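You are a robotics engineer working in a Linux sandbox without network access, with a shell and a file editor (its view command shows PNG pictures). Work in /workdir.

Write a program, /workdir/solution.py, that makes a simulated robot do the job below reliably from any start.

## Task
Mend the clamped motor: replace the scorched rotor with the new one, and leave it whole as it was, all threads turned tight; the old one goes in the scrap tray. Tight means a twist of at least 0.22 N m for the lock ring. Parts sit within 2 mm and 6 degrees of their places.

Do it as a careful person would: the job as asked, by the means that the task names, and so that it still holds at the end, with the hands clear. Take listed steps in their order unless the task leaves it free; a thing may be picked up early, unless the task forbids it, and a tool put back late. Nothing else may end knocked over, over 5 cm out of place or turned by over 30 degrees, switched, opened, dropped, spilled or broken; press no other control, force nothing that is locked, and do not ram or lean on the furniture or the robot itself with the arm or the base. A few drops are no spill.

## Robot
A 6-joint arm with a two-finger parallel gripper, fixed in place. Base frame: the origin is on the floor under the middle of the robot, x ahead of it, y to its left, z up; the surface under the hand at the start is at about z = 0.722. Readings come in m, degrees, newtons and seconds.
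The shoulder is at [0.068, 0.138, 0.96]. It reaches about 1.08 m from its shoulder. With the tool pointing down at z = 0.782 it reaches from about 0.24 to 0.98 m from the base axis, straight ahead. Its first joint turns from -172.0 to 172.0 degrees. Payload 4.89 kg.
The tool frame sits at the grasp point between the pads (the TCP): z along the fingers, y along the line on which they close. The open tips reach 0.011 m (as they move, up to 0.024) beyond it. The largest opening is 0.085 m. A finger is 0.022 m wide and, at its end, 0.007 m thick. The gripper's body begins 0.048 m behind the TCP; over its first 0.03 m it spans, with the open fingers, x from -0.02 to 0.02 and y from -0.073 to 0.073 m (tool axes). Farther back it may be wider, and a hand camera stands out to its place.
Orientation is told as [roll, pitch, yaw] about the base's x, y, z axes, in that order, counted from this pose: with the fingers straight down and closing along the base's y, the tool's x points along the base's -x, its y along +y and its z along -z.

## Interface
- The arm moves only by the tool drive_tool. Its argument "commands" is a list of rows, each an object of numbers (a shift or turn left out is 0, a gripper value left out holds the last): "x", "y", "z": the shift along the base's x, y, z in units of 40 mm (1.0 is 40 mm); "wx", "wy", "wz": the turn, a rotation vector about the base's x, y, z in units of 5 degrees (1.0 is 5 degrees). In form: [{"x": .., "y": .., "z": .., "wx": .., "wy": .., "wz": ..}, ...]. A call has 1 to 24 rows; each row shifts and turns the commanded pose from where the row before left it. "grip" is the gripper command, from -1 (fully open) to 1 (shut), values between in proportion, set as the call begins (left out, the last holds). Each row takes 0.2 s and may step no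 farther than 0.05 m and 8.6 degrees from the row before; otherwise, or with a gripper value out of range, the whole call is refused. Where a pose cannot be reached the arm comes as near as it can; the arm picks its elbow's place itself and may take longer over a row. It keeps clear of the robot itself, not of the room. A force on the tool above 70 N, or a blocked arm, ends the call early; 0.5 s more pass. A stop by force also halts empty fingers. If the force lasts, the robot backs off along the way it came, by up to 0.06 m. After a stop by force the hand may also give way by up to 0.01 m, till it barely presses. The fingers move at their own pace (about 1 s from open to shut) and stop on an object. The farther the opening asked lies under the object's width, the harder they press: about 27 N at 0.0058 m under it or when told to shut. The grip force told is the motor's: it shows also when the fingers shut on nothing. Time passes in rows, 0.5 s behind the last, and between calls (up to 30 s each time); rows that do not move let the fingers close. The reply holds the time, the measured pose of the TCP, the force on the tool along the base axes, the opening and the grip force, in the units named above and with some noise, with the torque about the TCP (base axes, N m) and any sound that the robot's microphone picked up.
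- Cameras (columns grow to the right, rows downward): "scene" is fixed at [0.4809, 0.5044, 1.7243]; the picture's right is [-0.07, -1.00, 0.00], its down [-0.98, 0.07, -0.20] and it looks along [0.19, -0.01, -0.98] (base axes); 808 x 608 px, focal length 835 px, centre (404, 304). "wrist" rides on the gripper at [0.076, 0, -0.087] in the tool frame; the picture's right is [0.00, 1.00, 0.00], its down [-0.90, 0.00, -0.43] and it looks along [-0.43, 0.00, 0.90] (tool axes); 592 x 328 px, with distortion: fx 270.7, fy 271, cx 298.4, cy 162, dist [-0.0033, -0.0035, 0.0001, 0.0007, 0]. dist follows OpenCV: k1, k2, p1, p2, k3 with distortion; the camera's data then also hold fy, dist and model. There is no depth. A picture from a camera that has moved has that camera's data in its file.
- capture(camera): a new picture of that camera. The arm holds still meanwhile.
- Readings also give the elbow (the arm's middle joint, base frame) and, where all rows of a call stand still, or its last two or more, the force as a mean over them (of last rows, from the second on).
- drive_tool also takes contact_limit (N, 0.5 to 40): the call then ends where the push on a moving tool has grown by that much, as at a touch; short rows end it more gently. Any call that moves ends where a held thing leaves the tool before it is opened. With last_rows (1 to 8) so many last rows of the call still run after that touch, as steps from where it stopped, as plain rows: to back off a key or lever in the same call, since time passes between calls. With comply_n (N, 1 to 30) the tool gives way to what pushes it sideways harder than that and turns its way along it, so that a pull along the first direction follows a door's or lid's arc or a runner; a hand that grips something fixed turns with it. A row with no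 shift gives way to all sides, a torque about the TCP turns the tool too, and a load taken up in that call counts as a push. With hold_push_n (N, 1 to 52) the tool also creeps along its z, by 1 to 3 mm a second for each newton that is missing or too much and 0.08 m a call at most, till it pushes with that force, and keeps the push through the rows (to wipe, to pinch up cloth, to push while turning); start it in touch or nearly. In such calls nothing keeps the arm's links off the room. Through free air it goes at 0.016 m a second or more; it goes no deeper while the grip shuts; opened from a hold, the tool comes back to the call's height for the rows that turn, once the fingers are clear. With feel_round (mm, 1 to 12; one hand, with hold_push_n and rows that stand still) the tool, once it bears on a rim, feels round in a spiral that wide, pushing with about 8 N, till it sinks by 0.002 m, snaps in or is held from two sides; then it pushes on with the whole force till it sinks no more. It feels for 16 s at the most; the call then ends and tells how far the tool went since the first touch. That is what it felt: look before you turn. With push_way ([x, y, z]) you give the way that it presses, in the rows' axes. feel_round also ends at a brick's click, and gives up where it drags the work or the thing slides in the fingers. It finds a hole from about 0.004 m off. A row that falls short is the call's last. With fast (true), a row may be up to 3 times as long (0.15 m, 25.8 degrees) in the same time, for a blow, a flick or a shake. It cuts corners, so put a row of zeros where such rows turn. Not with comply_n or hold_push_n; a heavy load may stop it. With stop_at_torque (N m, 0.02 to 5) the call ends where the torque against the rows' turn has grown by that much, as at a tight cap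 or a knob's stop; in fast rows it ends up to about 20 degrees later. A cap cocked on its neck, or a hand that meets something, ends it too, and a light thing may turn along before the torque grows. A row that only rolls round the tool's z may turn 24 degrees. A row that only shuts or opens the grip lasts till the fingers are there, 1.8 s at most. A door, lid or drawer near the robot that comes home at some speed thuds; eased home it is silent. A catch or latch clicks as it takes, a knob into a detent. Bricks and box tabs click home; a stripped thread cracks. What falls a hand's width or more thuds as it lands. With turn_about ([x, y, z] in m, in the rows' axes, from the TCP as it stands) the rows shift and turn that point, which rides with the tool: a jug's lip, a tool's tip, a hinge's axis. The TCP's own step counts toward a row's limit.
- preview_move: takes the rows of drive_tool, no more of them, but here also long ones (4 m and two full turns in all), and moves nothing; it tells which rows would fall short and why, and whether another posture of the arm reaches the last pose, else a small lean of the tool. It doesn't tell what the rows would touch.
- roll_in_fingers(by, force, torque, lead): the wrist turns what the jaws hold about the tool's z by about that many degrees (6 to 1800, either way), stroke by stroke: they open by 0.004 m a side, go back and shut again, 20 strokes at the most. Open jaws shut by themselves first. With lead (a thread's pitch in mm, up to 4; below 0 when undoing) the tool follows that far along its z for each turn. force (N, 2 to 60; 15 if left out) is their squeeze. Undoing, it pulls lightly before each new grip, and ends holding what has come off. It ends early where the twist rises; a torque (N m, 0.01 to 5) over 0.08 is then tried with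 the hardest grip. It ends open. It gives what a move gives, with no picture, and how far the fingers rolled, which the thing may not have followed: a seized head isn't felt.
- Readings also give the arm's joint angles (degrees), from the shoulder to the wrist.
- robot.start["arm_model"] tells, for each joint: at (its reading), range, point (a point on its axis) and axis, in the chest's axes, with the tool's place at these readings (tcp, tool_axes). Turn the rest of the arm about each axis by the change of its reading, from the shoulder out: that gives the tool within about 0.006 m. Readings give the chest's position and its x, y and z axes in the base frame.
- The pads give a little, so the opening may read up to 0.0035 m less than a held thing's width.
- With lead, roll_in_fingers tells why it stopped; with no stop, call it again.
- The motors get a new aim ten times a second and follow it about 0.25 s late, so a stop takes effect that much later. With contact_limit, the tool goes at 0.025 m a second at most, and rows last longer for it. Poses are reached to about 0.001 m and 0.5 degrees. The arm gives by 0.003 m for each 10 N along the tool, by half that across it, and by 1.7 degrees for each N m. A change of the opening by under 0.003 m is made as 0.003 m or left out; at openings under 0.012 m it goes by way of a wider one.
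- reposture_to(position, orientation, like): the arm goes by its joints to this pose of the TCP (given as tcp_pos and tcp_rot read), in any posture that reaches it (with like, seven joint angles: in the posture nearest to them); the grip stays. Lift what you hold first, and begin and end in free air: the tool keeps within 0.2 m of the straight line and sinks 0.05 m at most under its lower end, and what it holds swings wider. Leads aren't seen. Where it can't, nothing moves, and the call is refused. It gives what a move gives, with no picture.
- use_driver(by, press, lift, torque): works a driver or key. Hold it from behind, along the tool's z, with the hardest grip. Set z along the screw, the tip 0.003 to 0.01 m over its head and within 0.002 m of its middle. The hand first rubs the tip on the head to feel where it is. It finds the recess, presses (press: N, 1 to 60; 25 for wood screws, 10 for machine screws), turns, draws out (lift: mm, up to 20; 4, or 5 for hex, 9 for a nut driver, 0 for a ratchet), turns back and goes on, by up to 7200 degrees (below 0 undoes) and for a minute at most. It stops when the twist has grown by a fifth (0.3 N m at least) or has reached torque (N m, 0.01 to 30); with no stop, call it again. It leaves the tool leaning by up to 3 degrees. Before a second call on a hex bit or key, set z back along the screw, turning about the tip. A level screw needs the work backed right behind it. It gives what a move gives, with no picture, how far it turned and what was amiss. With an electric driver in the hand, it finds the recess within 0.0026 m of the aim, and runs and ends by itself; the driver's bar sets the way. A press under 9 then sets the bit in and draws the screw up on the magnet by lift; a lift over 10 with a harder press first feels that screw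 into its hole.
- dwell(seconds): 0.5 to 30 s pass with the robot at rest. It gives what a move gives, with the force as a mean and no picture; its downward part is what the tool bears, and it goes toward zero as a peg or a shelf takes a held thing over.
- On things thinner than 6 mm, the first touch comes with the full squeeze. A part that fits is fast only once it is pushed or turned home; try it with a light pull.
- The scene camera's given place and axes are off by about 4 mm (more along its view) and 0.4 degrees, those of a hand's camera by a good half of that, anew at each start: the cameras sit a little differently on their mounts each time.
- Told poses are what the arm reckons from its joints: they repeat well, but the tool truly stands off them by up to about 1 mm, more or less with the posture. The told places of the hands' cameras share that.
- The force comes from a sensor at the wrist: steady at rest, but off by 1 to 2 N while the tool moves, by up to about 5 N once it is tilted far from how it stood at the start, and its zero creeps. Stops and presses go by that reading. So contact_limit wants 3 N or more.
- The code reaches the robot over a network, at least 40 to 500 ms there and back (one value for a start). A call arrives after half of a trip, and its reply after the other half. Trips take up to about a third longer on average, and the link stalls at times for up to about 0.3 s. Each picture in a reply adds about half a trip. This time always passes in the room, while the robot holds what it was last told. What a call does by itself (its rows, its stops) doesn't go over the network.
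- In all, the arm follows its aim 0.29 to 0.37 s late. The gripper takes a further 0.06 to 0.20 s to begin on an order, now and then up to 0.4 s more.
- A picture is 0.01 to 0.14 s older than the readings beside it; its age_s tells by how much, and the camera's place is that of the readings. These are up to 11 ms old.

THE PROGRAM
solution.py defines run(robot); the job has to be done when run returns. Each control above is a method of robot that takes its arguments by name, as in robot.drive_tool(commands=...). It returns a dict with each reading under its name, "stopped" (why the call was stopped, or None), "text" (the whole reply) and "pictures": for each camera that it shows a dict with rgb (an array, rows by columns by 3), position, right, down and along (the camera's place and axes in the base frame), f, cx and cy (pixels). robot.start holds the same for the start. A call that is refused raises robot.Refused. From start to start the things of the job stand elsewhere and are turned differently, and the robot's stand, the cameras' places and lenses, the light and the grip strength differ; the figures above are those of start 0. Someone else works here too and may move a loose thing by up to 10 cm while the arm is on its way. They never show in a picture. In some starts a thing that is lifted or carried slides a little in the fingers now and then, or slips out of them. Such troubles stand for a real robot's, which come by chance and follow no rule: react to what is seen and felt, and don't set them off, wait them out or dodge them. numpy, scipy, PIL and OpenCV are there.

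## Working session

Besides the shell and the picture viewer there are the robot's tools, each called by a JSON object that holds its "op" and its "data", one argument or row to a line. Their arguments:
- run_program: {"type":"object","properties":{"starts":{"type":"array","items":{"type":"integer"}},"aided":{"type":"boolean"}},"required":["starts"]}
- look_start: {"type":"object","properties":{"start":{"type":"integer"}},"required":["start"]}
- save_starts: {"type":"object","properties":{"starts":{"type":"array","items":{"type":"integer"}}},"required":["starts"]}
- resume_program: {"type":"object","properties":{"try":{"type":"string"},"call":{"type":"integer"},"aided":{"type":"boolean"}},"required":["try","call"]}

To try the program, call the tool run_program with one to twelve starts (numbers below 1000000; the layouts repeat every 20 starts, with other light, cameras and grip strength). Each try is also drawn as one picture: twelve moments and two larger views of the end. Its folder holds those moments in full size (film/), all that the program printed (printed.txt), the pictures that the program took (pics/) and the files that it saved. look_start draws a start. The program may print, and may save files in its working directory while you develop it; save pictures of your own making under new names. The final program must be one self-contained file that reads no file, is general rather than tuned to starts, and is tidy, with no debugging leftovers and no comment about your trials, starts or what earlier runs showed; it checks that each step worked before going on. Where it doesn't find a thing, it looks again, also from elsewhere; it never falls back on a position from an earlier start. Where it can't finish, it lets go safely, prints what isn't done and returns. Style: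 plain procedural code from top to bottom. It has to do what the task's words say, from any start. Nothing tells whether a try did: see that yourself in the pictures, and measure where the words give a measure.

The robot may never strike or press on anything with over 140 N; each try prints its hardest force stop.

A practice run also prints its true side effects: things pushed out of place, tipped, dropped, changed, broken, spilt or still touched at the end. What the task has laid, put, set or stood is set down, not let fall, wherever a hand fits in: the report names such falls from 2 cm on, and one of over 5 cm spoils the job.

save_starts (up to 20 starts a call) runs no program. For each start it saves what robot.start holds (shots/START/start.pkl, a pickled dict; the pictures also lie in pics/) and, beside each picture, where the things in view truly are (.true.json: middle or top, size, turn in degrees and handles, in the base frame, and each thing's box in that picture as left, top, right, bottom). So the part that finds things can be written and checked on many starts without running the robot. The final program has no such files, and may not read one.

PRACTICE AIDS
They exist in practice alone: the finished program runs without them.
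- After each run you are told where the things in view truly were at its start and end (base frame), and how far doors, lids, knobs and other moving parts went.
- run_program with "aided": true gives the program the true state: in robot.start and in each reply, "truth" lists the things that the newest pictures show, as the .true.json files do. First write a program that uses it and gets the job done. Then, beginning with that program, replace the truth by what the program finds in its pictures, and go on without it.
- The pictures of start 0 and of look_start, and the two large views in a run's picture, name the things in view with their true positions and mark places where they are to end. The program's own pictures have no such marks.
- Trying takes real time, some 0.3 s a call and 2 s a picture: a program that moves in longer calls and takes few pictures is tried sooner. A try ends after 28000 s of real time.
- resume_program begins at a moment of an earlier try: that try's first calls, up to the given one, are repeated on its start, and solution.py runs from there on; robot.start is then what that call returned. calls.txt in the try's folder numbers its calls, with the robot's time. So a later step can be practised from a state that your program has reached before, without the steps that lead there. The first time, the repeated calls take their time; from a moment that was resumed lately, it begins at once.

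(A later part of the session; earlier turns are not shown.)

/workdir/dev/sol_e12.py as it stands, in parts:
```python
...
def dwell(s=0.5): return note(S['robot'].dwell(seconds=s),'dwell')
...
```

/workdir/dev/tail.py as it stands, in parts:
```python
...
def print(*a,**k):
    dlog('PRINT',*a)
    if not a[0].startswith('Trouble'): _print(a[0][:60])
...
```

```bash
cd /workdir && cat src/b_motion.py; cat dev/tail.py; cat dev/build.sh
```

```text
# ---------------------------------------------------------------- moving

# A hand pose is (place of the TCP, yaw, pitch).  The pads always close along a level line; a
# positive pitch leans the hand so that its camera comes up.
DOWN = np.diag([-1.0, 1.0, -1.0])
OPEN = 0.085
TROUBLE = (RuntimeError, ValueError, cv2.error)

# What is known so far: the robot and its last reply, the commanded pose (aim), the part in the
# fingers (held), the places of things, and unforeseen things that the fingers met (bumps).
job = {}


def hand_turn(yaw, pitch):
    return turned(yaw, pitch) @ DOWN


def tcp():
    return np.array(job["reply"]["tcp_pos"], float)


def tool_turn():
    return Rotation.from_euler("xyz", job["reply"]["tcp_rot"], degrees=True).as_matrix() @ DOWN


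def gap():
    return job["reply"]["finger_gap"]


def finger_reach(opening):
    """How far the fingertips stand out beyond the TCP."""
    return np.interp(opening, [0.014, 0.032, 0.042, 0.052, 0.06, 0.07, 0.085],
                     [0.024, 0.0232, 0.022, 0.0204, 0.0188, 0.016, 0.0106])


def aim_from_readings():
    """Takes the measured pose as the commanded one."""
    turn, joints = tool_turn(), job["reply"]["joint angles"]
    wound = joints[0] - joints[-1]
    yaw = wound + (np.degrees(np.arctan2(-turn[0, 1], turn[1, 1])) - wound + 180) % 360 - 180
    x, _, z = turned(yaw).T @ turn[:, 2]
    job.update(aim=(tcp(), yaw, np.degrees(np.arctan2(-x, -z))), aim_turn=turn)


def rows_through(poses, step, swing=7):
    """The rows of drive_tool that lead through the hand poses, none longer than step or swing."""
    rows, (place, yaw, pitch), turn = [], job["aim"], job["aim_turn"]
    for goal, goal_yaw, goal_pitch in poses:
        askew = Rotation.from_matrix(turn @ hand_turn(yaw, pitch).T).as_rotvec(degrees=True)
        angle = np.hypot(goal_yaw - yaw, goal_pitch - pitch) + np.linalg.norm(askew)
        count = int(np.ceil(max(np.linalg.norm(goal - place) / step, angle / swing, 1)))
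        for share in np.arange(1, count + 1) / count:
            after = hand_turn(yaw + share * (goal_yaw - yaw), pitch + share * (goal_pitch - pitch))
            after = Rotation.from_rotvec(askew * (1 - share), degrees=True).as_matrix() @ after
            spin = Rotation.from_matrix(after @ turn.T).as_rotvec(degrees=True)
            rows.append(dict(zip(("x", "y", "z", "wx", "wy", "wz"),
                                 map(float, [*(goal - place) / count / 0.04, *spin / 5]))))
            turn = after
        place, yaw, pitch = goal, goal_yaw, goal_pitch
    return rows


def set_gap(opening):
    grip = float(max(-1, 1 - 2 * opening / OPEN))
    job["reply"] = job["robot"].drive_tool(commands=[{}], grip=grip)


def open_for(name):
    if abs(gap() - PARTS[name]["width"] - 0.014) > 0.003:
        set_gap(PARTS[name]["width"] + 0.014)


def check_still_held():
    held = job["held"]
    if held and (gap() < held["least gap"] or "left the tool" in str(job["reply"]["stopped"])):
        set_gap(0)
        aim_from_readings()
        job["places"][held["name"]] = dict(centre=tcp(), turn=UPRIGHT, lost=True)
        if gap() < held["least gap"]:
            job["held"] = None
        raise RuntimeError(f"the {held['name']} slipped")


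def move(*poses, step=0.035, touch=None):
    """Goes through the hand poses.  With touch (N), tells whether something was met on the way."""
    rows = rows_through(poses, step)
    options = {"contact_limit": touch} if touch else {}
    for first in range(0, len(rows), 24):
        batch = rows[first:first + 24]
        end = tcp() + [0.04 * sum(row[axis] for row in batch) for axis in "xyz"]
        job["reply"] = job["robot"].drive_tool(commands=batch, **options)
        if job["reply"]["stopped"] or np.linalg.norm(tcp() - end) > 0.008:
            break
    stopped = job["reply"]["stopped"]
    place, yaw, pitch = poses[-1]
    turn = hand_turn(yaw, pitch)
    short = (np.linalg.norm(tcp() - place) > 0.004
             or Rotation.from_matrix(turn @ tool_turn().T).magnitude() > np.radians(2))
    if stopped or short:
        aim_from_readings()
    else:
        job.update(aim=(place + 0.4 * (tcp() - place), yaw, pitch), aim_turn=turn)
    check_still_held()
    if touch and "force" in str(stopped):
        return True
    if stopped or np.linalg.norm(tcp() - place) > 0.012:
        raise RuntimeError(f"the arm did not get there ({stopped})")
    if short:
        job["reply"] = job["robot"].drive_tool(commands=rows_through(poses[-1:], step))
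        aim_from_readings()
        check_still_held()
    return False


def feel_to(place, yaw, pitch, touch=4):
    """Goes slowly until it touches something; tells whether it did."""
    return move((place, yaw, pitch), touch=touch,
                step=max(0.003, np.linalg.norm(place - job["aim"][0]) / 23))


def rise(height, step=0.035):
    place, yaw, pitch = job["aim"]
    move((place + height * UP, yaw, pitch), step=step)


def way_out(place, yaw, pitch, inward):
    """From a hand pose up to above everything on the table and, by this share, inward."""
    held = job["held"]
    hanging = held and "rotor" in held["name"] and abs(held["angle"] + pitch) < 70
    height = max(place[2], TABLE + (0.215 if hanging else 0.165))
    radius, points = np.hypot(*place[:2]), [place]
    for share in (min(inward, 0.08) * (radius > 0.9), inward * (radius > 0.7)):
        point = np.array([*place[:2] * (1 - share), height])
        if np.linalg.norm(point - points[-1]) > 0.005:
            points.append(point)
    return [(point, yaw, pitch) for point in points]


def route(place, yaw, pitch, inward=0):
    """Up, across and down."""
    here, here_yaw, here_pitch = job["aim"]
    if apart(here, place) < 0.006 and abs(yaw - here_yaw) + abs(pitch - here_pitch) < 10:
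        return [(place, yaw, pitch)]
    return way_out(*job["aim"], inward)[1:] + way_out(place, yaw, pitch, inward)[::-1]


def reachable(place, yaw, pitch):
    """A route to this hand pose that the arm can follow, or None."""
    far = max(np.hypot(*place[:2]), np.hypot(*job["aim"][0][:2])) > 0.75
    for inward in (0, 0.08, 0.2) if far else (0,):
        poses = route(place, yaw, pitch, inward)
        coarser = max(1, len(rows_through(poses, 0.035)) / (24 - len(poses)))
        rows = rows_through(poses, 0.035 * coarser, 7 * coarser)
        if "every row" in job["robot"].preview_move(commands=rows)["text"]:
            return poses
    return None


def travel(place, yaw=0, pitch=0):
    move(*(reachable(place, yaw, pitch) or route(place, yaw, pitch)))


def roll(by, force, lead, **limit):
    job["reply"] = job["robot"].roll_in_fingers(by=by, force=force, lead=lead, **limit)
    aim_from_readings()
    return str(job["reply"]["stopped"] or "")


def look(camera="wrist"):
    view = make_view(job["robot"].capture(camera=camera)["pictures"][camera])
    return remounted(view, job["mount"]) if camera == "wrist" else view


# ---------------------------------------------------------------- keeping clear

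def block(centre, top, radius=0, half=(0, 0), turn=UPRIGHT):
    """An upright block with rounded corners that stands on the table."""
    return (*centre[:2], *turn[:2, 0], *half, radius, TABLE + top)


def beside(points, blocks):
    """The level distance from each point to each block."""
    x, y, cos, sin, half_x, half_y, radius, _ = np.transpose(blocks)
    x, y = points[..., :1] - x, points[..., 1:2] - y
    along, across = abs(x * cos + y * sin) - half_x, abs(y * cos - x * sin) - half_y
    return np.hypot(along.clip(0), across.clip(0)) - radius


def floors():
    """The clamp's plate and body, the stand's plate and the tray's bottom."""
    turn, tray = job["clamp"], job["places"]["tray"]
    return [block(job["motor"], 0.006, 0, (0.041, 0.055), turn),
            block(job["motor"], 0.033, 0, (0.03, 0.033), turn),
            block(job["stand"], 0.004, 0, (0.03, 0.03), turn),
            block(tray["centre"], 0.004, 0, (0.0695, 0.0445), tray["turn"])]


def floor_under(point):
    tops = np.array(floors())[beside(point, floors()) <= 0, -1]
    return np.array([*point[:2], tops.max(initial=TABLE)])


def obstacles(*but):
    """The known things as blocks."""
    things = floors()[:3] + job["bumps"] + [
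        block(job["motor"], 0.03, 0, (0.02, 0.042), job["clamp"]),
        block(job["motor"], 0.078, 0.022), block(job["stand"], 0.04, 0.015)]
    for name, pose in job["places"].items():
        centre, turn = pose["centre"], pose["turn"]
        if name in but or is_lost(name):
            continue
        if name == "tray":
            walls = [(0.068, 0), (-0.068, 0), (0, 0.043), (0, -0.043)]
            things += floors()[3:] + [block(centre + turn @ [x, y, 0], 0.024, 0.002,
                                            (0.068 * (x == 0), 0.043 * (y == 0)), turn)
                                      for x, y in walls]
            continue
        part = PARTS[name]
        half_height = part["foot"] if name in RINGS and abs(turn[2, 2]) > 0.97 else part["radius"]
        for along in np.linspace(-0.062, 0.023, 7) if "rotor" in name else [0]:
            point = centre + along * turn[:, 2]
            things.append(block(point, point[2] - TABLE + half_height, part["radius"]))
    return np.array(things)


def finger_balls(place, turn, opening):
    """The fingers and their knuckles as a set of balls (x, y, z, radius)."""
    half, tip = opening / 2, finger_reach(opening)
    balls = [(x, half + 0.004, tip - 0.004, 0.004) for x in (-0.007, 0, 0.007)]
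    balls += [(x, half + 0.007, tip - 0.016, 0.007) for x in (-0.004, 0.004)]
    balls += [(0, half + 0.011, tip - 0.032, 0.013), (0, half + 0.018, tip - 0.053, 0.017),
              (0, 0.052, -0.065, 0.022)]
    return np.array([[*place + turn @ [x, side * y, z], radius]
                     for x, y, z, radius in balls for side in (-1, 1)])


def wrist_balls(place, turn):
    """The gripper's body, its camera and the three wrist joints as a set of balls."""
    aside = turned(np.degrees(np.arctan2(place[1], place[0])) - 10)[:, 1]
    link = np.cross(aside, turn[:, 2])
    joint = place - 0.242 * turn[:, 2] + 0.1 * link / np.linalg.norm(link)
    balls = [(0, -0.08, 0.035), (0, -0.13, 0.045), (0, -0.19, 0.05), (0, -0.242, 0.06),
             (0.076, -0.095, 0.03)]
    return np.array([[*place + turn @ [x, 0, z], radius] for x, z, radius in balls]
                    + [[*joint, 0.065], [*joint - 0.127 * aside, 0.065]])


def clearance(place, yaw, pitch, opening, things):
    """The least distance between the hand and the things, or between the wrist and the table."""
    wrist = wrist_balls(place, hand_turn(yaw, pitch))
    balls = np.vstack([finger_balls(place, hand_turn(yaw, pitch), opening), wrist])
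    above = balls[:, 2:3] - things[:, -1]
    room = np.hypot(beside(balls, things).clip(0), above.clip(0)) - balls[:, 3:]
    return min(room.min(), (wrist[:, 2] - wrist[:, 3]).min() - TABLE - 0.01)


def roomiest(name, poses, need=-1, but=()):
    """Of hand poses in the order of preference, the one that has room and is in reach, or None."""
    things = obstacles(name, *but)
    room = np.array([min(clearance(*pose, PARTS[name]["width"] + 0.014, things), 0.008)
                     for pose in poses])
    for i in np.argsort(-room, kind="stable")[:40]:
        if room[i] > need and reachable(*poses[i]):
            return poses[i]
    return None


def free_spots(name, margin=0):
    """Bare places on the table before the motor: near ones first, off the way to the tray."""
    x, y = np.meshgrid(np.arange(-0.3, -0.1, 0.0125), np.arange(-0.25, 0.251, 0.0125))
    spots = np.column_stack([x.ravel(), y.ravel(), 0 * x.ravel()]) + job["motor"]
    around = np.vstack([circle(radius, 0) for radius in (6, 20, 35, 50)]) / 1000
    bare = sample(job["survey"]["masks"]["bare"], project(job["survey"], spots[:, None] + around))
    room = beside(spots, obstacles(name)).min(1)
    spots = spots[(bare.min(1) > 0.5) & (room > PARTS[name]["radius"] + 0.03 + margin)]
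    way = np.linspace(job["motor"], job["places"]["tray"]["centre"], 20)
    distances = np.linalg.norm(spots[:, None, :2] - way[:, :2], axis=2)
    return spots[np.argsort(distances[:, 0] + 1.5 * (0.08 - distances.min(1)).clip(0))]


def in_the_open(centre):
    """Whether a place is before the motor, where the hand may lean."""
    x, y, _ = centre - job["motor"]
    return x < -0.08 and abs(y) < 0.27


# ---------------------------------------------------------------- finding things

def outlooks(around, *cameras):
    """Views of the table with the hand at one place after another, the nearest to around first."""
    x, y, _ = job.get("motor", BENCH_MIDDLE)
    places = [np.array([ahead, min(y + aside, 0.6), TABLE + 0.26])
              for ahead in (x + 0.05, x - 0.1, x - 0.25) for aside in (0, 0.17, -0.17, -0.4)]
    for place in sorted(places, key=lambda place: apart(place, around)):
        if reachable(place, 0, 0):
            travel(place)
            yield from map(look, cameras)


def on_the_bench(spot):
    """Whether a place is on the open table, short of the leaflet behind the motor."""
    return -0.41 < spot[0] - job["motor"][0] < 0.17 and apart(spot, job["motor"]) < 0.7


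def spotted(view, name, edge):
    """The motor, the tray or the new rotor in its stand as one view shows it, or None."""
    height = TABLE + {"motor": BELL_TOP, "tray": 0.012, "rotor top": STAND_SEAT}[name]
    spots = blobs(view, name, height)[:6]
    if name == "rotor top":
        spots = [spot for spot in spots
                 if on_the_bench(spot) and 0.05 < apart(spot, job["motor"]) < 0.3]
    yaws, swings = ((0, 45, 90, 135), [25 * UP]) if name == "tray" else ((0,), [])
    poses = [fit([view], name, spot, turned(yaw), level(0.02), swings)
             for spot in spots for yaw in yaws]
    poses = [pose for pose in poses if pose["colour"] > 0.8 and pose["edge"] > edge]
    return best(poses) if poses else None


def find(name, edge):
    """Looks with the fixed camera first, then with both from one place after another."""
    around = job.get("motor", BENCH_MIDDLE)
    for view in chain([look("scene")], outlooks(around, "wrist", "scene")):
        pose = spotted(view, name, edge)
        if pose:
            return pose
    raise RuntimeError(f"the {name} was not found")


def is_lost(name):
    return job["places"].get(name, {}).get("lost", False)


def seat_of(name):
    return job["motor"] + PARTS[name]["seat"] * UP


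def seats_of(name):
    return [seat_of(name)] + [job["stand"] + STAND_SEAT * UP] * (name == "new rotor")


def seated(name, pose):
    return np.linalg.norm(pose["centre"] - seat_of(name)) < 0.0025


def patches(view, name, height):
    """Places that show a part's colour, without the other rotor or the bell's pale bearing."""
    spots = blobs(view, name, height)
    if name not in LOOKALIKES:
        return spots
    twin = job["places"][LOOKALIKES[name]]
    middle = twin["centre"] + 0.012 * (name == "spacer") * twin["turn"][:, 2]
    return [spot for spot in spots if not in_line(view, spot, np.array([[*middle, 0.01]]))]


def measure(views, name, guess):
    """The pose of a part near guess, or None.  Poses of rest are preferred to odd ones."""
    spots = [[spot for spot in patches(view, name, guess[2])
              if apart(spot, guess) < PARTS[name]["radius"] + 0.025][:3] for view in views]
    centres = [centre for centre, miss in (crossing(views, pair) for pair in product(*spots))
               if miss < 0.002 + 0.25 * PARTS[name]["radius"] and -0.005 < centre[2] - TABLE < 0.13]
    if name == "spacer" and apart(guess, job["motor"]) < 0.03:
        centres.insert(0, job["motor"] + SHAFT_TOP * UP)
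    poses = [at_rest(views, name, floor_under(centre))
             for centre in [guess] + centres[:2] if centre[2] < TABLE + 0.06]
    poses += [on_axis(views, name, seat) for seat in seats_of(name) if apart(seat, guess) < 0.03]
    poses += [dict(odd, score=odd["score"] - 0.3)
              for odd in (anyhow(views, name, centre) for centre in centres[:3])]
    edge, colour = PARTS[name]["sure"]
    poses = [pose for pose in poses if pose["edge"] > edge and pose["colour"] > colour]
    if not poses:
        return None
    pose = best(poses)
    if (name == "spacer" and pose["turn"][2, 2] < 0
            or name == "sensor ring" and not chips_on_top(views, pose)):
        pose["turn"] = pose["turn"] @ DOWN
    return pose


def neighbours(name, centre):
    """The rings that are parked near a place, the nearest first."""
    near = [(apart(pose["centre"], centre), other) for other, pose in job["places"].items()
            if other in RINGS and other != name and not is_lost(other)
            and apart(pose["centre"], job["motor"]) > 0.03]
    return [other for distance, other in sorted(near) if distance < 0.1]


def inspect(name, guess):
    """Measures a part, and the rings near it, from two sides; None if it is not there."""
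    place, things = guess + 0.11 * UP, obstacles(name)
    if min(clearance(place, yaw, 0, OPEN, things) for yaw in range(-90, 91, 45)) < 0.015:
        place[2] = max(place[2], TABLE + 0.165)
    yaws = sorted((90, 0, -90), key=lambda yaw: apart(place - 0.076 * turned(yaw)[:, 0],
                                                      job["motor"]) < 0.07)
    views = []
    for yaw in islice((yaw for yaw in yaws if reachable(place, yaw, 0)), 2):
        travel(place, yaw)
        views.append(look())
    pose = measure(views, name, guess) if len(views) == 2 else None
    for other in neighbours(name, guess):
        known = job["places"][other]
        seen = fit(views, other, known["centre"], known["turn"], level(0.02)) if pose else None
        if seen and seen["edge"] > 1.0 and seen["colour"] > 0.5:
            known["centre"] = seen["centre"]
    return pose


def glimpses(view, name):
    """The places at which the hand's camera seems to show a part, the likeliest first."""
    fingers = finger_balls(tcp(), tool_turn(), OPEN) + [0, 0, 0, 0.004]
    poses = []
    for spot in patches(view, name, TABLE + 0.01):
        bare = sample(view["masks"]["bare"], project(view, spot + circle(45, 0)[None] / 1000))
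        if (len(poses) < 8 and on_the_bench(spot) and not in_line(view, spot, fingers)
                and (bare.mean() > 0.25 or apart(spot, job["motor"]) < 0.07)):
            poses.append(at_rest([view], name, floor_under(spot)))
    edge, colour = PARTS[name]["sure"]
    return [pose["centre"] for pose in sorted(poses, key=lambda pose: -pose["score"])
            if pose["edge"] > 0.7 * edge and pose["colour"] > 0.75 * colour][:2]


def hints(name, last):
    """Places where a lost part may be, the likeliest first."""
    yield from (seat for seat in seats_of(name) if apart(seat, last) < 0.06)
    travel(np.array([min(last[0], job["motor"][0]), min(last[1], 0.6), TABLE + 0.22]))
    for view in chain([look()], outlooks(last, "wrist")):
        job["places"]["tray"] = spotted(view, "tray", 1.5) or job["places"]["tray"]
        yield from glimpses(view, name) + seats_of(name)


def search(name):
    """Looks for a part that is not where it was left."""
    job["places"][name]["lost"] = True
    set_gap(OPEN)
    tried = []
    for hint in hints(name, job["places"][name]["centre"]):
        if all(np.linalg.norm(hint - other) > 0.012 for other in tried):
            tried.append(hint)
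            pose = inspect(name, hint)
            if pose:
                return pose
    raise RuntimeError(f"the {name} was not found")


def grip_pose(name, centre, yaw, pitch=0, pad=None):
    """The hand pose that has the point centre at pad: (across the pad, in from its tip)."""
    across, depth = pad or (0, PARTS[name]["depth"])
    inside = [across, 0, finger_reach(PARTS[name]["width"]) - depth]
    return centre - hand_turn(yaw, pitch) @ inside, yaw, pitch


def grip_from_above(name, centre):
    yaws = sorted(range(-120, 121, 15), key=abs)
    return roomiest(name, [grip_pose(name, centre, yaw) for yaw in yaws])


def hover_pose(name, pose):
    """The hand pose just above an upright part, or None if the fingers have no room round it."""
    if yaw_and_tilt(pose)[1] > 1:
        return None
    in_motor = apart(pose["centre"], job["motor"]) < 0.005
    grip = grip_pose(name, pose["centre"], 0) if in_motor else grip_from_above(name, pose["centre"])
    if in_motor or grip and clearance(*grip, PARTS[name]["width"] + 0.014, obstacles(name)) > 0.002:
        return grip[0] + 0.035 * UP, grip[1], 0
    return None


def confirm(name, pose, hover):
    """Measures an upright part from just above it; None if it is not there."""
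    open_for(name)
    travel(*hover)
    in_motor = apart(pose["centre"], job["motor"]) < 0.005
    found = fit([look()], "rotor top" if "rotor" in name else name, pose["centre"],
                shifts=level(0.006 if in_motor else 0.012))
    edge, colour = (0.85, 0.7) if "rotor" in name else (1.0, 0.45) if in_motor else (1.2, 0.6)
    if found["edge"] < edge or found["colour"] < colour:
        return None
    if in_motor and apart(found["centre"], job["motor"]) > 0.0022:
        return None
    return dict(centre=(pose if in_motor else found)["centre"], turn=UPRIGHT, seen=found["centre"])


def locate(name):
    """The pose of a part, freshly seen."""
    pose = job["places"][name]
    hover = not is_lost(name) and hover_pose(name, pose)
    found = hover and confirm(name, pose, hover)
    for _ in range(2):
        if not found:
            pose = job["places"][name] = search(name)
            hover = hover_pose(name, pose)
            found = confirm(name, pose, hover) if hover else pose
    job["places"][name] = found or pose
    return found or pose


# ---- dev harness
import pickle, time, traceback, os, sys
FAULT = dict(p=0.4, tumble=0.3, most=3, only=['spacer','sensor ring','lock ring','end bell'], seed=4)
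_run, _fit = run, fit
def dlog(*a):
    with open('log.txt', 'a') as f: _print(*a, file=f)
NMS = {'lock ring':'lock ring','end bell':'end bell','sensor ring':'sensor ring','spacer':'rotor spacer','old rotor':'scorched rotor','new rotor':'new rotor','motor':'end bell','tray':'scrap tray'}
class Proxy:
    def __init__(s, r):
        s.r=r; s.Refused=r.Refused; s.start=r.start; s.n=0; s.truth=[]; s.calls=0; s.seen=[]; s.faults=0; s.plan=None; s.prints=[]
        s.rng=np.random.default_rng(int(1e4*abs(sum(r.start['tcp_pos'])))+FAULT.get('seed',0))
    def __getattr__(s, k):
        def f(**kw):
            st=[fr.name for fr in traceback.extract_stack() if fr.filename.endswith('solution.py') and fr.name not in('f','run','<genexpr>','<module>','wrapped')]
            r=inject(s,kw,st) if k=='drive_tool' and job.get('held') else None
            r=r or getattr(s.r,k)(**kw); s.calls+=1
            if k=='capture':
                s.n+=1; s.truth=r.get('truth',[])
                pickle.dump(dict(job['reply'],pictures=r['pictures'],truth=s.truth,mount=job.get('mount'),stack=st,held=job.get('held'),motor=job.get('motor'),stand=job.get('stand'),places=job.get('places'),clamp=job.get('clamp')),open('%03d.pkl'%s.n,'wb'))
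                dlog('  PIC',s.n,kw['camera'],'/'.join(st))
            elif k=='preview_move':
                if 'every' not in r['text']: dlog('  PRE',r['text'][:110])
            else: dlog('%d'%s.calls,'/'.join(st),'t=%.0f'%r['time_s'],r['tcp_pos'],r['tcp_rot'],'F',r['wrist_force'],'gap',r['finger_gap'],(r['stopped'] or '')[:70],[l for l in r['text'].split('\n') if l.startswith(('heard','fingers r'))] or '')
            return r
        return f
def inject(s,kw,st):
    h=job['held']
    if not any(h is x for x in s.seen):
        s.seen.append(h); s.plan=None
        if s.faults<FAULT['most'] and not (FAULT['only'] and h['name'] not in FAULT['only']) and st[0]!='let_go' and 'turn_up' not in st and 'rearrange' not in st and (st[0],h['name']) not in s.seen and s.rng.random()<FAULT['p']:
            s.plan='feel_to' if 'feel_to' in st and s.rng.random()<.25 else 'travel'
    if not s.plan or s.plan not in st: return None
    s.plan=None; s.seen.append((st[0],h['name'])); s.faults+=1
    rows=kw['commands']; i=int(s.rng.integers(0,len(rows)+1)); r=None; tumble=s.rng.random()<FAULT['tumble'] and 'rotor' not in h['name']
    if i: r=s.r.drive_tool(commands=rows[:i]); s.calls+=1
    rest=rows[i:i+int(s.rng.integers(1,4))] or [{}]
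    if tumble and r and r['tcp_pos'][2]>.8 and apart(r['tcp_pos'],job['motor'])>.03:
        a=s.rng.uniform(.5,1.6)*s.rng.choice([-1,1]); r=s.r.drive_tool(commands=[dict(wy=float(a))]*8); s.calls+=1; rest=[{}]
    if r and r['stopped']: return r
    s.r.drive_tool(commands=rest,grip=float(1-2*(gap()+.012)/.085)); s.r.dwell(seconds=1.0); s.calls+=2
    r=dict(s.r.drive_tool(commands=[{}],grip=1.0),stopped='INJECTED: the held thing left the tool')
    dlog('FAULT',h['name'],st[0],'row',i,'of',len(rows),'tumble',tumble,r['tcp_pos']); return r
def fit(views,name,centre,*a,**k):
    p=_fit(views,name,centre,*a,**k); R=job['robot']; e=''
    who=traceback.extract_stack()[-2].name
    if who in('<listcomp>','<genexpr>','inspect','find','search','calibrated','on_axis','measure_motor','anyhow','at_rest','spotted'): return p
    for t in R.truth:
        if 'centre' in t and (t['name']==NMS.get(name) or name=='rotor top' and 'rotor'==t['name'][-5:] and apart(t['centre'],centre)<.03):
            c=np.array(t['centre'])+(.0195*p['turn'][:,2] if 'rotor' in name else .012*UP if name=='motor' else 0); e='err %s ttilt %s'%(np.round(1e3*(p['centre']-c),1).tolist(),t.get('tilt'))
    dlog('    FIT',who,name,'edge %.2f col %.2f'%(p['edge'],p['colour']),np.round(p['centre'],4).tolist(),'tilt %.1f'%yaw_and_tilt(p)[1],e); return p
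def traced(fn):
    def wrapped(*a,**k):
        r=fn(*a,**k)
        T=a and [(t['centre'],t.get('tilt')) for t in job['robot'].truth if 'centre' in t and t['name']==NMS.get(a[0])]
        if isinstance(r,dict):
            c=r['centre']-.0195*r['turn'][:,2]*('rotor' in a[0])
            dlog('    RES',fn.__name__,a[0],np.round(c,4).tolist(),'yaw/tilt',np.round(yaw_and_tilt(r)).tolist(),'edge %.2f col %.2f'%(r.get('edge',0),r.get('colour',0)),'true',T)
        else: dlog('    RES',fn.__name__,a[:1],r if r is None else np.round(r,4).tolist(),*(['at',np.round(a[1],3).tolist(),'true',T] if a else []))
        return r
    return wrapped
find,inspect,held_pose=map(traced,(find,inspect,held_pose))
_print=print
def print(*a,**k):
    dlog('PRINT',*a)
    if not a[0].startswith('Trouble'): _print(a[0][:60])
def run(robot):
    _run(Proxy(robot)); dlog('MOUNT',job['mount'].tolist(),np.array(job.get('motor')).tolist())
#!/bin/sh
cd /workdir && cat src/a_vision.py src/b_motion.py src/c_job.py "$@" > solution.py && python3 -c "import ast;ast.parse(open('solution.py').read())" && wc -l solution.py
```

```bash
cd /workdir && cat > solution.py <<'EOF'
def run(robot):
    print(robot.start["text"][:600])
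    for _ in range(2):
        r = robot.roll_in_fingers(by=1800, force=15, lead=1.0, torque=0.35)
        print("----", r["text"])
        print("STOPPED", r["stopped"])
        if r["stopped"]:
            break
    r = robot.dwell(seconds=0.5)
    print("----", r["text"])
    robot.capture(camera="wrist")
EOF
cat runs/027_start807/calls.txt | tail -5; wc -l runs/027_start807/calls.txt
```

```text
226 588.3 s preview_move
227 589.5 s drive_tool
228 589.8 s capture
229 591.6 s drive_tool
230 593.2 s drive_tool
230 runs/027_start807/calls.txt
```

{"op": "resume_program", "data": {
  "try": "027_start807",
  "call": 211,
  "aided": true
}}

```text
start 807: the program ran to its end; ended at 550 s after 4 calls; force stops 0; side effects: mo bell is still touched; mo lock is still touched; picture: runs/028_start807/film.png
truly, at the start (base frame, m): new rotor middle [0.715, 0.265, 0.778], turned -90.0 degrees; end bell middle [0.635, 0.4, 0.812], turned -90.0 degrees; lock ring middle [0.635, 0.4, 0.799], turned -90.0 degrees; scorched rotor middle [0.635, 0.4, 0.784], turned -90.0 degrees; scrap tray top [0.676, 0.575, 0.726], turned -93.0 degrees
truly, at the end (base frame, m): new rotor middle [0.635, 0.4, 0.784], turned -90.0 degrees; end bell middle [0.635, 0.4, 0.812], turned -130.0 degrees; lock ring middle [0.635, 0.4, 0.799], turned 138.0 degrees; scorched rotor middle [0.674, 0.575, 0.736], turned 87.0 degrees; scrap tray top [0.676, 0.575, 0.726], turned -93.0 degrees; scrap tray middle [0.676, 0.575, 0.734], turned -93.0 degrees; motor leaflet middle [0.928, 0.434, 0.855], turned -79.0 degrees; spur retainer middle [0.61, 0.083, 0.729], turned -90.0 degrees; gearbox cover middle [0.72, 0.035, 0.737], turned -90.0 degrees
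time_s: 449.3
tcp_pos: [0.6346, 0.4008, 0.8228]
tcp_rot: [0.1, -0.1, -0.1]
wrist_force: [0.2, 0.0, -0.6]
ft_torque: [-0.02, 0.01, 0.01]
finger_gap: 0.0521
finger_force: 38.5
joint angles: [23.8, 38.9, 0.0, 86.3, 125.3, 90.0, 24.0]
elbow: [0.301, 0.1142, 1.2912]
joints allow a turn about the tool's z of: [150.0, -200.0]
chest position: [-0.0001, 0.0001, 0.9599]
chest axes: [[1.0, 0.0, 0.0], [0.0, 1.0, 0.0], [0.0, 0.0, 1.0]]
stopped in row 17: the force on the tool changed by as much as was asked; the commanded pose now lies on the row's line, as far along as the tool got
---- time_s: 517.1
tcp_pos: [0.6353, 0.4002, 0.8231]
tcp_rot: [-0.3, -0.6, -129.7]
wrist_force: [0.3, 0.3, -0.1]
mean force: [0.31, 0.31, -0.18]
ft_torque: [-0.06, 0.04, 0.01]
finger_gap: 0.0656
finger_force: 0.0
joint angles: [23.8, 39.2, 0.0, 85.5, 124.1, 90.0, 153.5]
elbow: [0.303, 0.115, 1.289]
chest position: [-0.0001, 0.0001, 0.9599]
chest axes: [[1.0, 0.0, 0.0], [0.0, 1.0, 0.0], [0.0, 0.0, 1.0]]
fingers rolled: 1030.0
strokes: 7
STOPPED None
---- time_s: 547.8
tcp_pos: [0.636, 0.4006, 0.829]
tcp_rot: [0.0, -0.1, 50.6]
wrist_force: [-1.3, 0.3, 1.1]
mean force: [0.16, -0.26, 0.71]
ft_torque: [-0.07, -0.04, 0.08]
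finger_gap: 0.0373
finger_force: 37.2
joint angles: [23.8, 38.6, 0.0, 85.8, 124.5, 90.0, -26.8]
elbow: [0.3, 0.1129, 1.2918]
chest position: [-0.0001, 0.0001, 0.9599]
chest axes: [[1.0, 0.0, 0.0], [0.0, 1.0, 0.0], [0.0, 0.0, 1.0]]
fingers rolled: 180.0
strokes: 2
stopped: the grip shut on nothing
STOPPED the grip shut on nothing
---- time_s: 549.1
tcp_pos: [0.636, 0.4006, 0.829]
tcp_rot: [0.0, -0.1, 50.6]
wrist_force: [0.6, -0.6, -0.5]
mean force: [0.17, -0.32, 0.04]
ft_torque: [-0.17, -0.19, 0.07]
finger_gap: 0.0373
finger_force: 38.0
joint angles: [23.8, 38.6, 0.0, 85.8, 124.5, 90.0, -26.8]
elbow: [0.3, 0.1129, 1.2918]
chest position: [-0.0001, 0.0001, 0.9599]
chest axes: [[1.0, 0.0, 0.0], [0.0, 1.0, 0.0], [0.0, 0.0, 1.0]]
```

```bash
cd /workdir && for r in runs/026_start*; do echo "== $r"; grep -h -B1 "screw_on/roll" $r/log.txt | cut -c1-230; done
```

```text
== runs/026_start12
362 attempt/screw_on/insert/feel_to/move t=753 [0.6849, 0.3996, 0.821] [0.1, -0.3, 0.0] F [0.2, -0.2, 0.5] gap 0.052 stopped in row 18: the force on the tool changed by as much as was ask 
363 attempt/screw_on/roll t=819 [0.6848, 0.3999, 0.8192] [0.2, 0.1, -130.2] F [0.5, -0.7, 0.4] gap 0.0653  ['fingers rolled: 1030.0']
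364 attempt/screw_on/roll t=853 [0.6849, 0.4002, 0.8192] [-0.1, 0.2, 20.8] F [0.8, -0.1, 0.3] gap 0.0656 the twist at the wrist rose to the torque asked for ['fingers rolled: 182.0']
== runs/026_start13
211 attempt/screw_on/insert/feel_to/move t=412 [0.6338, 0.3996, 0.8167] [-0.2, 0.0, 0.2] F [0.2, 0.0, 0.8] gap 0.0521 stopped in row 18: the force on the tool changed by as much as was ask 
212 attempt/screw_on/roll t=478 [0.6347, 0.3995, 0.8139] [-0.2, 0.5, -129.4] F [-0.1, 0.1, 0.0] gap 0.0653  ['fingers rolled: 1030.0']
213 attempt/screw_on/roll t=513 [0.6345, 0.3993, 0.8144] [0.0, -0.3, 50.0] F [-0.1, 0.0, 0.1] gap 0.0655 the twist at the wrist rose to the torque asked for ['fingers rolled: 180.0']
== runs/026_start14
508 attempt/screw_on/insert/feel_to/move t=939 [0.7848, 0.4499, 0.8168] [-0.1, -0.1, 0.0] F [0.5, 0.6, 1.3] gap 0.0521 stopped in row 19: the force on the tool changed by as much as was ask 
509 attempt/screw_on/roll t=1006 [0.7851, 0.4497, 0.8146] [0.2, -0.4, -129.1] F [-0.3, 0.9, 0.9] gap 0.0648  ['fingers rolled: 1030.0']
510 attempt/screw_on/roll t=1031 [0.7851, 0.4498, 0.8148] [-0.2, -0.2, -48.3] F [0.5, 0.1, 0.6] gap 0.0653 the twist at the wrist rose to the torque asked for ['fingers rolled: 79.0']
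== runs/026_start15
448 attempt/screw_on/insert/feel_to/move t=901 [0.6355, 0.3501, 0.8173] [0.2, 0.0, 0.0] F [0.2, 0.6, 0.0] gap 0.052 stopped in row 18: the force on the tool changed by as much as was ask 
449 attempt/screw_on/roll t=967 [0.636, 0.3505, 0.816] [-0.9, -0.3, -130.2] F [-0.9, 0.3, 0.1] gap 0.0653  ['fingers rolled: 1030.0']
450 attempt/screw_on/roll t=991 [0.6353, 0.3502, 0.8163] [0.0, 0.6, -43.6] F [-1.1, 0.1, 0.0] gap 0.0653 the twist at the wrist rose to the torque asked for ['fingers rolled: 82.0']
== runs/026_start17
273 attempt/screw_on/insert/feel_to/move t=479 [0.7868, 0.3002, 0.8171] [0.1, -0.1, 0.1] F [-0.4, 0.1, 0.3] gap 0.0519 stopped in row 19: the force on the tool changed by as much as was ask 
274 attempt/screw_on/roll t=546 [0.7855, 0.3003, 0.8153] [-0.4, -0.1, -140.6] F [-0.6, 0.1, -0.4] gap 0.0651  ['fingers rolled: 1040.0']
275 attempt/screw_on/roll t=569 [0.7852, 0.3002, 0.8154] [-0.1, 0.4, 44.5] F [0.3, 0.6, -0.4] gap 0.0657 the twist at the wrist rose to the torque asked for ['fingers rolled: 39.0']
== runs/026_start18
211 attempt/screw_on/insert/feel_to/move t=413 [0.6367, 0.3502, 0.8173] [0.0, -0.1, 0.0] F [0.5, -0.9, 0.9] gap 0.052 stopped in row 19: the force on the tool changed by as much as was ask 
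212 attempt/screw_on/roll t=479 [0.6357, 0.35, 0.8158] [-0.6, 0.3, -129.2] F [0.8, -0.6, -0.2] gap 0.0652  ['fingers rolled: 1030.0']
213 attempt/screw_on/roll t=503 [0.6357, 0.3503, 0.8162] [0.2, 0.4, -47.5] F [0.7, -1.0, -0.2] gap 0.0655 the twist at the wrist rose to the torque asked for ['fingers rolled: 79.0']
== runs/026_start19
237 attempt/screw_on/insert/feel_to/move t=478 [0.6842, 0.2494, 0.8176] [0.0, -0.5, 0.0] F [0.1, 0.1, 0.6] gap 0.0521 stopped in row 19: the force on the tool changed by as much as was ask 
238 attempt/screw_on/roll t=542 [0.6857, 0.2491, 0.8158] [-0.7, -0.1, -140.1] F [-0.4, -0.4, -0.3] gap 0.0651  ['fingers rolled: 1040.0']
239 attempt/screw_on/roll t=566 [0.6857, 0.2495, 0.8161] [0.2, 0.1, 39.0] F [-0.1, -0.8, -0.3] gap 0.0655 the twist at the wrist rose to the torque asked for ['fingers rolled: 45.0']
== runs/026_start5
340 attempt/screw_on/insert/feel_to/move t=582 [0.7351, 0.3499, 0.8204] [0.0, -0.2, 0.1] F [0.0, 0.3, 0.3] gap 0.0515 stopped in row 18: the force on the tool changed by as much as was ask 
341 attempt/screw_on/roll t=648 [0.7352, 0.3495, 0.8178] [-0.4, 0.2, -129.6] F [0.6, 0.5, 0.1] gap 0.0647  ['fingers rolled: 1030.0']
342 attempt/screw_on/roll t=684 [0.7351, 0.3497, 0.8169] [0.2, 0.2, 6.1] F [0.4, -0.4, 1.0] gap 0.0653 the twist at the wrist rose to the torque asked for ['fingers rolled: 201.0']
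== runs/026_start7
256 attempt/screw_on/insert/feel_to/move t=460 [0.6351, 0.399, 0.817] [0.0, 0.1, -0.2] F [-0.1, -0.3, 0.5] gap 0.052 stopped in row 18: the force on the tool changed by as much as was ask 
257 attempt/screw_on/roll t=525 [0.6349, 0.3992, 0.8165] [0.7, -0.7, -129.7] F [-0.2, -0.1, -0.3] gap 0.0647  ['fingers rolled: 1030.0']
258 attempt/screw_on/roll t=548 [0.635, 0.3993, 0.8168] [-0.5, -0.9, -28.5] F [0.5, -0.9, 0.0] gap 0.0653 the twist at the wrist rose to the torque asked for ['fingers rolled: 61.0']
== runs/026_start9
399 attempt/screw_on/insert/feel_to/move t=685 [0.7351, 0.3, 0.8175] [-0.3, -0.3, 0.0] F [2.1, -0.4, -2.1] gap 0.0516 stopped in row 19: the force on the tool changed by as much as was ask 
400 attempt/screw_on/roll t=752 [0.735, 0.2999, 0.8201] [-0.1, -0.2, -139.4] F [0.0, -0.5, -0.6] gap 0.0648  ['fingers rolled: 1040.0']
401 attempt/screw_on/roll t=786 [0.7349, 0.3, 0.8196] [-0.1, 0.0, 13.0] F [0.5, -0.3, -0.5] gap 0.0652 the twist at the wrist rose to the torque asked for ['fingers rolled: 201.0']
```

```bash
cd /workdir && for r in runs/027_start*; do echo "== $r"; grep -B1 "roll_in" $r/calls.txt | tr '\n' ';' | cut -c1-400; echo; done; sed -n 1,110p src/a_vision.py
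```

```text
== runs/027_start1009
30 50.5 s drive_tool;31 121.8 s roll_in_fingers;32 155.5 s roll_in_fingers;--;209 440.8 s drive_tool;210 509.0 s roll_in_fingers;211 533.0 s roll_in_fingers;

== runs/027_start114
30 45.9 s drive_tool;31 117.6 s roll_in_fingers;32 150.2 s roll_in_fingers;--;216 425.4 s drive_tool;217 491.7 s roll_in_fingers;218 527.6 s roll_in_fingers;

== runs/027_start201
30 40.4 s drive_tool;31 109.4 s roll_in_fingers;32 142.3 s roll_in_fingers;--;211 376.8 s drive_tool;212 443.1 s roll_in_fingers;213 467.3 s roll_in_fingers;

== runs/027_start302
30 50.9 s drive_tool;31 120.1 s roll_in_fingers;32 153.4 s roll_in_fingers;--;210 451.8 s drive_tool;211 518.6 s roll_in_fingers;212 542.6 s roll_in_fingers;

== runs/027_start403
38 47.4 s drive_tool;39 115.4 s roll_in_fingers;40 147.6 s roll_in_fingers;--;236 424.0 s drive_tool;237 488.2 s roll_in_fingers;238 522.9 s roll_in_fingers;

== runs/027_start504
30 40.3 s drive_tool;31 108.3 s roll_in_fingers;32 140.7 s roll_in_fingers;--;211 381.0 s drive_tool;212 447.5 s roll_in_fingers;213 471.6 s roll_in_fingers;

== runs/027_start605
39 60.9 s drive_tool;40 129.6 s roll_in_fingers;41 162.7 s roll_in_fingers;--;241 519.6 s drive_tool;242 585.0 s roll_in_fingers;243 619.8 s roll_in_fingers;

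== runs/027_start706
30 39.9 s drive_tool;31 109.6 s roll_in_fingers;32 142.6 s roll_in_fingers;--;213 384.5 s drive_tool;214 451.9 s roll_in_fingers;215 476.3 s roll_in_fingers;

== runs/027_start807
30 49.0 s drive_tool;31 119.3 s roll_in_fingers;32 153.0 s roll_in_fingers;--;211 449.3 s drive_tool;212 517.2 s roll_in_fingers;213 558.0 s roll_in_fingers;--;223 572.8 s drive_tool;224 586.2 s roll_in_fingers;

== runs/027_start908
30 42.0 s drive_tool;31 109.8 s roll_in_fingers;32 142.0 s roll_in_fingers;--;331 601.5 s drive_tool;332 666.0 s roll_in_fingers;333 689.8 s roll_in_fingers;

"""Mend the clamped motor.

The lock ring, end bell, sensor ring and spacer are taken off and parked on the table, the
scorched rotor is laid in the scrap tray, the new rotor goes in, the parts go back in reverse
order and the ring is turned tight.  Things are found by their colour and measured by fitting
their outlines to the pictures.  Lengths are in m and angles in degrees, unless noted.
"""
from itertools import chain, islice, product

import cv2
import numpy as np
from scipy.optimize import least_squares
from scipy.spatial.transform import Rotation

TABLE = 0.722
BENCH_MIDDLE = np.array([0.68, 0.25, TABLE])
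UP = np.array([0.0, 0.0, 1.0])
UPRIGHT = np.eye(3)

# Shapes, in mm about the thing's own axis and middle (a rotor's middle is its brass collar).
#   solids: (inner radius, outer radius, bottom, top)     rims: (radius, height) of round edges
#   paint: (colour, radius, height)                       blob: (colour, radius) as seen from afar
#   box: half of the length, width and height             colours: within and round a box's rim
ROTOR = dict(
    solids=[(0, 2.5, 6, 32.5), (0, 7.9, -6, 6), (0, 9.8, -56, -6), (0, 2.5, -71.5, -56)],
    rims=[(7.8, 6), (2.5, 32.2), (9.3, -5.6), (2.5, 6.8), (9.7, -55.6)],
    blob=("brass", 9))
COLLAR = [("brass", 7.2, height) for height in (-3, 0, 4)]
SHAPES = {
    "motor": dict(
        solids=[(0, 3.3, 0, 13), (0, 18.5, -24, 0), (0, 25.7, -32, -17), (0, 21, -60, -32)],
        rims=[(7.9, 0.2), (18.4, -1.1), (25.2, -16.9), (25.7, -31.8)],
        paint=[("orange", 22.5, -17), ("pale", 6, 0), ("black", 13, 0)], blob=("orange", 26)),
    "lock ring": dict(
        solids=[(21.3, 25.7, -7.5, 7.5), (19, 25.7, 5, 7.5)],
        rims=[(25.2, 7.1), (19.1, 7.3), (25.7, -7.2), (21.3, -7.4)],
        paint=[("orange", 22.3, 7.5), ("orange", 25.7, 1), ("orange", 23.5, -7.5)],
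        blob=("orange", 26)),
    "end bell": dict(
        solids=[(3.5, 18.5, -12, 12), (3.5, 20.9, -12, -9)],
        rims=[(8, 12.2), (18.3, 10.8), (20.5, -11.5), (4, 12.2), (20.8, -9.2)],
        paint=[("black", 13, 12), ("pale", 6, 12), ("dark", 18.5, 2), ("dark", 19.5, -12)],
        blob=("black", 21)),
    "sensor ring": dict(
        solids=[(8.3, 15.7, -4.5, 4.5)],
        rims=[(15.6, 4), (8.5, 4), (15.4, -4.1), (8.6, -3.7)],
        paint=[("green", 9.8, 4.5), ("green", 15.7, 1), ("green", 12.5, -4.5)], blob=("green", 16)),
    "spacer": dict(
        solids=[(2.6, 6.8, -4, 4)],
        rims=[(6.8, 4), (2.55, 3.7), (6.7, -3.9), (2.55, -3.9)],
        paint=[("cream", 4.8, 4), ("cream", 6.8, 0), ("cream", 4.8, -4)], blob=("cream", 8)),
    "old rotor": dict(ROTOR, paint=COLLAR + [("brown", 8.6, height) for height in (-14, -32, -48)]),
    "new rotor": dict(ROTOR, paint=COLLAR + [("steel", 8.6, height) for height in (-14, -32, -48)]),
    "rotor top": dict(
        solids=ROTOR["solids"][:2], rims=[(7.8, 6), (7.9, -5.8), (2.5, 32.2), (2.5, 6.8)],
        paint=[("brass", 5.5, 4.9)], blob=("brass", 9)),
    "tray": dict(box=(69.5, 44.5, 12), colours=["red", "dull"], blob=("red", 55)),
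    "clamp": dict(box=(41, 55, 3), colours=["steel"]),
}

# The loose parts, in m.  width: across the pads; foot: from the middle down to the lower end;
# radius: height of the middle when it lies on its side; depth: how far the fingertips reach past
# the middle; seat: height of the middle over the table when it is in the motor; play: how far
# above its seat it may come to rest while it is still held; sure: the strength of its edges and
# the share of its colours from which on it counts as seen.
ROTOR_PART = dict(width=0.016, foot=0.0715, radius=0.0098, depth=0.002, seat=0.0815, play=0.025,
                  sure=(0.95, 0.55))
PARTS = {
    "lock ring": dict(width=0.052, foot=0.0075, radius=0.0257, depth=0.006, seat=0.0772,
                      play=0.010, sure=(1.1, 0.5)),
    "end bell": dict(width=0.037, foot=0.012, radius=0.020, depth=0.005, seat=0.090,
                     play=0.005, sure=(1.3, 0.4)),
    "sensor ring": dict(width=0.0316, foot=0.0045, radius=0.0157, depth=0.0027, seat=0.0825,
                        play=0.005, sure=(1.1, 0.45)),
    "spacer": dict(width=0.014, foot=0.004, radius=0.0068, depth=0.002, seat=0.092,
                   play=0.005, sure=(1.2, 0.6)),
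    "old rotor": ROTOR_PART,
    "new rotor": ROTOR_PART,
}
RINGS = ["lock ring", "end bell", "sensor ring", "spacer"]       # from the outside in
LOOKALIKES = {"spacer": "end bell", "old rotor": "new rotor", "new rotor": "old rotor"}
BELL_TOP = 0.102                # heights over the table
SHAFT_TOP = 0.114
STAND_SEAT = 0.0755
ROTOR_MIDDLE = 0.0195           # from a rotor's collar to the middle of its length

# Ranges of hue, saturation and brightness, with the table taken as white.
COLOURS = {
    "red": (-15, 11, 0.5, 1, 0.15, 9), "orange": (14, 33, 0.55, 1, 0.2, 9),
    "brass": (33, 52, 0.5, 1, 0.2, 9), "green": (105, 170, 0.22, 1, 0.1, 9),
    "cream": (25, 80, 0.04, 0.25, 0.35, 9), "pale": (-60, 300, 0, 0.25, 0.3, 9),
    "black": (-60, 300, 0, 0.45, 0, 0.22), "dark": (-60, 300, 0, 0.45, 0, 0.4),
    "brown": (2, 45, 0.25, 0.8, 0.07, 0.5), "dull": (-60, 300, 0, 0.45, 0, 9),
    "steel": (-60, 300, 0, 0.2, 0.25, 0.82), "bare": (-60, 300, 0, 0.12, 0.6, 9),
}


# ---------------------------------------------------------------- seeing

def make_view(picture):
    """A picture made ready for measuring: its camera, its slopes and its colour masks."""
    lens = np.array([[picture["f"], 0, picture["cx"]],
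                     [0, picture.get("fy", picture["f"]), picture["cy"]], [0, 0, 1.0]])
    rgb = np.asarray(picture["rgb"], np.float32)
    if picture.get("dist") is not None:
        maps = cv2.initUndistortRectifyMap(lens, np.array(picture["dist"], float), None, lens,
                                           rgb.shape[1::-1], cv2.CV_32FC1)
        rgb = cv2.remap(rgb, *maps, cv2.INTER_LINEAR, borderMode=cv2.BORDER_REPLICATE)
    smooth = cv2.GaussianBlur(np.sqrt(rgb + 10), (0, 0), 0.7)
    slopes = np.dstack([np.gradient(smooth, axis=1), np.gradient(smooth, axis=0)])
```

```bash
cd /workdir && cat > solution.py <<'EOF'
def show(robot, tag, r):
    t = robot.capture(camera="wrist")["truth"]
    print(tag, r["time_s"], r["tcp_pos"], r["tcp_rot"], r["wrist_force"], r["finger_gap"], r["stopped"])
    print("   ", [(x["name"], x.get("centre"), x.get("turn"), x.get("tilt")) for x in t if x["name"] in ("lock ring", "end bell")])
def run(robot):
    show(robot, "start", robot.dwell(seconds=0.5))
    print([x for x in robot.capture(camera="wrist")["truth"] if x["name"] == "lock ring"])
    show(robot, "open", robot.drive_tool(commands=[{}], grip=1 - 2 * 0.066 / 0.085))
    show(robot, "dwell", robot.dwell(seconds=1))
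    show(robot, "down", robot.drive_tool(commands=[dict(z=-0.0092 / 0.04 / 3)] * 3, contact_limit=4))
    for _ in range(3):
        r = robot.roll_in_fingers(by=1800, force=15, lead=1.0, torque=0.35)
        show(robot, "roll", r)
        print([l for l in r["text"].split("\n") if l.startswith(("fingers r", "strokes", "heard"))])
        if r["stopped"]:
            break
EOF
```

```text
(no output)
```

{"op": "resume_program", "data": {
  "try": "027_start807",
  "call": 211,
  "aided": true
}}

```text
start 807: the program ran to its end; ended at 565 s after 13 calls; force stops 0; side effects: none; picture: runs/029_start807/film.png
truly, at the start (base frame, m): new rotor middle [0.715, 0.265, 0.778], turned -90.0 degrees; end bell middle [0.635, 0.4, 0.812], turned -90.0 degrees; lock ring middle [0.635, 0.4, 0.799], turned -90.0 degrees; scorched rotor middle [0.635, 0.4, 0.784], turned -90.0 degrees; scrap tray top [0.676, 0.575, 0.726], turned -93.0 degrees
truly, at the end (base frame, m): new rotor middle [0.635, 0.4, 0.784], turned -90.0 degrees; end bell middle [0.635, 0.4, 0.812], turned 148.0 degrees; lock ring middle [0.635, 0.4, 0.799], turned 128.0 degrees; scorched rotor middle [0.674, 0.575, 0.736], turned 87.0 degrees; scrap tray top [0.676, 0.575, 0.726], turned -93.0 degrees; scrap tray middle [0.676, 0.575, 0.734], turned -93.0 degrees; motor leaflet middle [0.928, 0.434, 0.855], turned -79.0 degrees; gearbox cover middle [0.72, 0.035, 0.737], turned -90.0 degrees
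start 450.6 [0.6347, 0.4008, 0.8228] [0.1, -0.1, -0.1] [-0.2, 0.0, -0.2] 0.0521 None
    [('end bell', [0.635, 0.4, 0.812], None, 0), ('lock ring', [0.635, 0.401, 0.808], None, 0)]
[{'name': 'lock ring', 'centre': [0.635, 0.401, 0.808], 'size': [0.052, 0.052, 0.015], 'yaw': -90.0, 'tilt': 0, 'foot_top_z': [0.8, 0.816]}]
open 453.3 [0.6347, 0.4008, 0.8229] [0.1, -0.1, -0.1] [0.1, -0.1, 0.1] 0.0659 None
    [('end bell', [0.635, 0.4, 0.812], None, 0), ('lock ring', [0.635, 0.4, 0.806], None, 5)]
dwell 455.6 [0.6347, 0.4008, 0.8228] [0.1, -0.1, -0.1] [-0.1, 0.3, 0.0] 0.0659 None
    [('end bell', [0.635, 0.4, 0.812], None, 0), ('lock ring', [0.635, 0.4, 0.806], None, 5)]
down 457.7 [0.6343, 0.3998, 0.8133] [0.1, -0.1, -0.1] [0.1, 0.4, 0.2] 0.0659 None
    [('end bell', [0.635, 0.4, 0.812], None, 0), ('lock ring', [0.635, 0.4, 0.806], None, 5)]
roll 527.6 [0.635, 0.4001, 0.8114] [-0.1, 0.0, -129.3] [0.1, -0.3, -0.3] 0.0648 None
    [('end bell', [0.635, 0.4, 0.812], None, 0), ('lock ring', [0.635, 0.4, 0.8], None, 0)]
['fingers rolled: 1030.0', 'strokes: 7']
roll 564.4 [0.6351, 0.4002, 0.8113] [-0.1, -0.2, 28.0] [0.7, -0.2, -0.2] 0.0651 the twist at the wrist rose to the torque asked for
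    [('end bell', [0.635, 0.4, 0.812], None, 0), ('lock ring', [0.635, 0.4, 0.799], None, 0)]
['fingers rolled: 181.0', 'strokes: 4']
```

```bash
cd /workdir && cat > solution.py <<'EOF'
def show(robot, tag, r):
    t = robot.capture(camera="wrist")["truth"]
    print(tag, r["time_s"], r["tcp_pos"], r["tcp_rot"], r["wrist_force"], r["finger_gap"], r["stopped"])
    print("   ", [(x["name"], x.get("centre"), x.get("yaw"), x.get("tilt")) for x in t if x["name"] in ("lock ring", "end bell")])
def run(robot):
    r = robot.drive_tool(commands=[{}] * 5, hold_push_n=8, feel_round=2)
    print(r["text"].split("chest axes")[1])
    show(robot, "feel", r)
    for _ in range(3):
        r = robot.roll_in_fingers(by=1800, force=15, lead=1.0, torque=0.35)
        show(robot, "roll", r)
        print([l for l in r["text"].split("\n") if l.startswith(("fingers r", "strokes", "heard"))])
        if r["stopped"]:
            break
EOF
```

```text
(no output)
```

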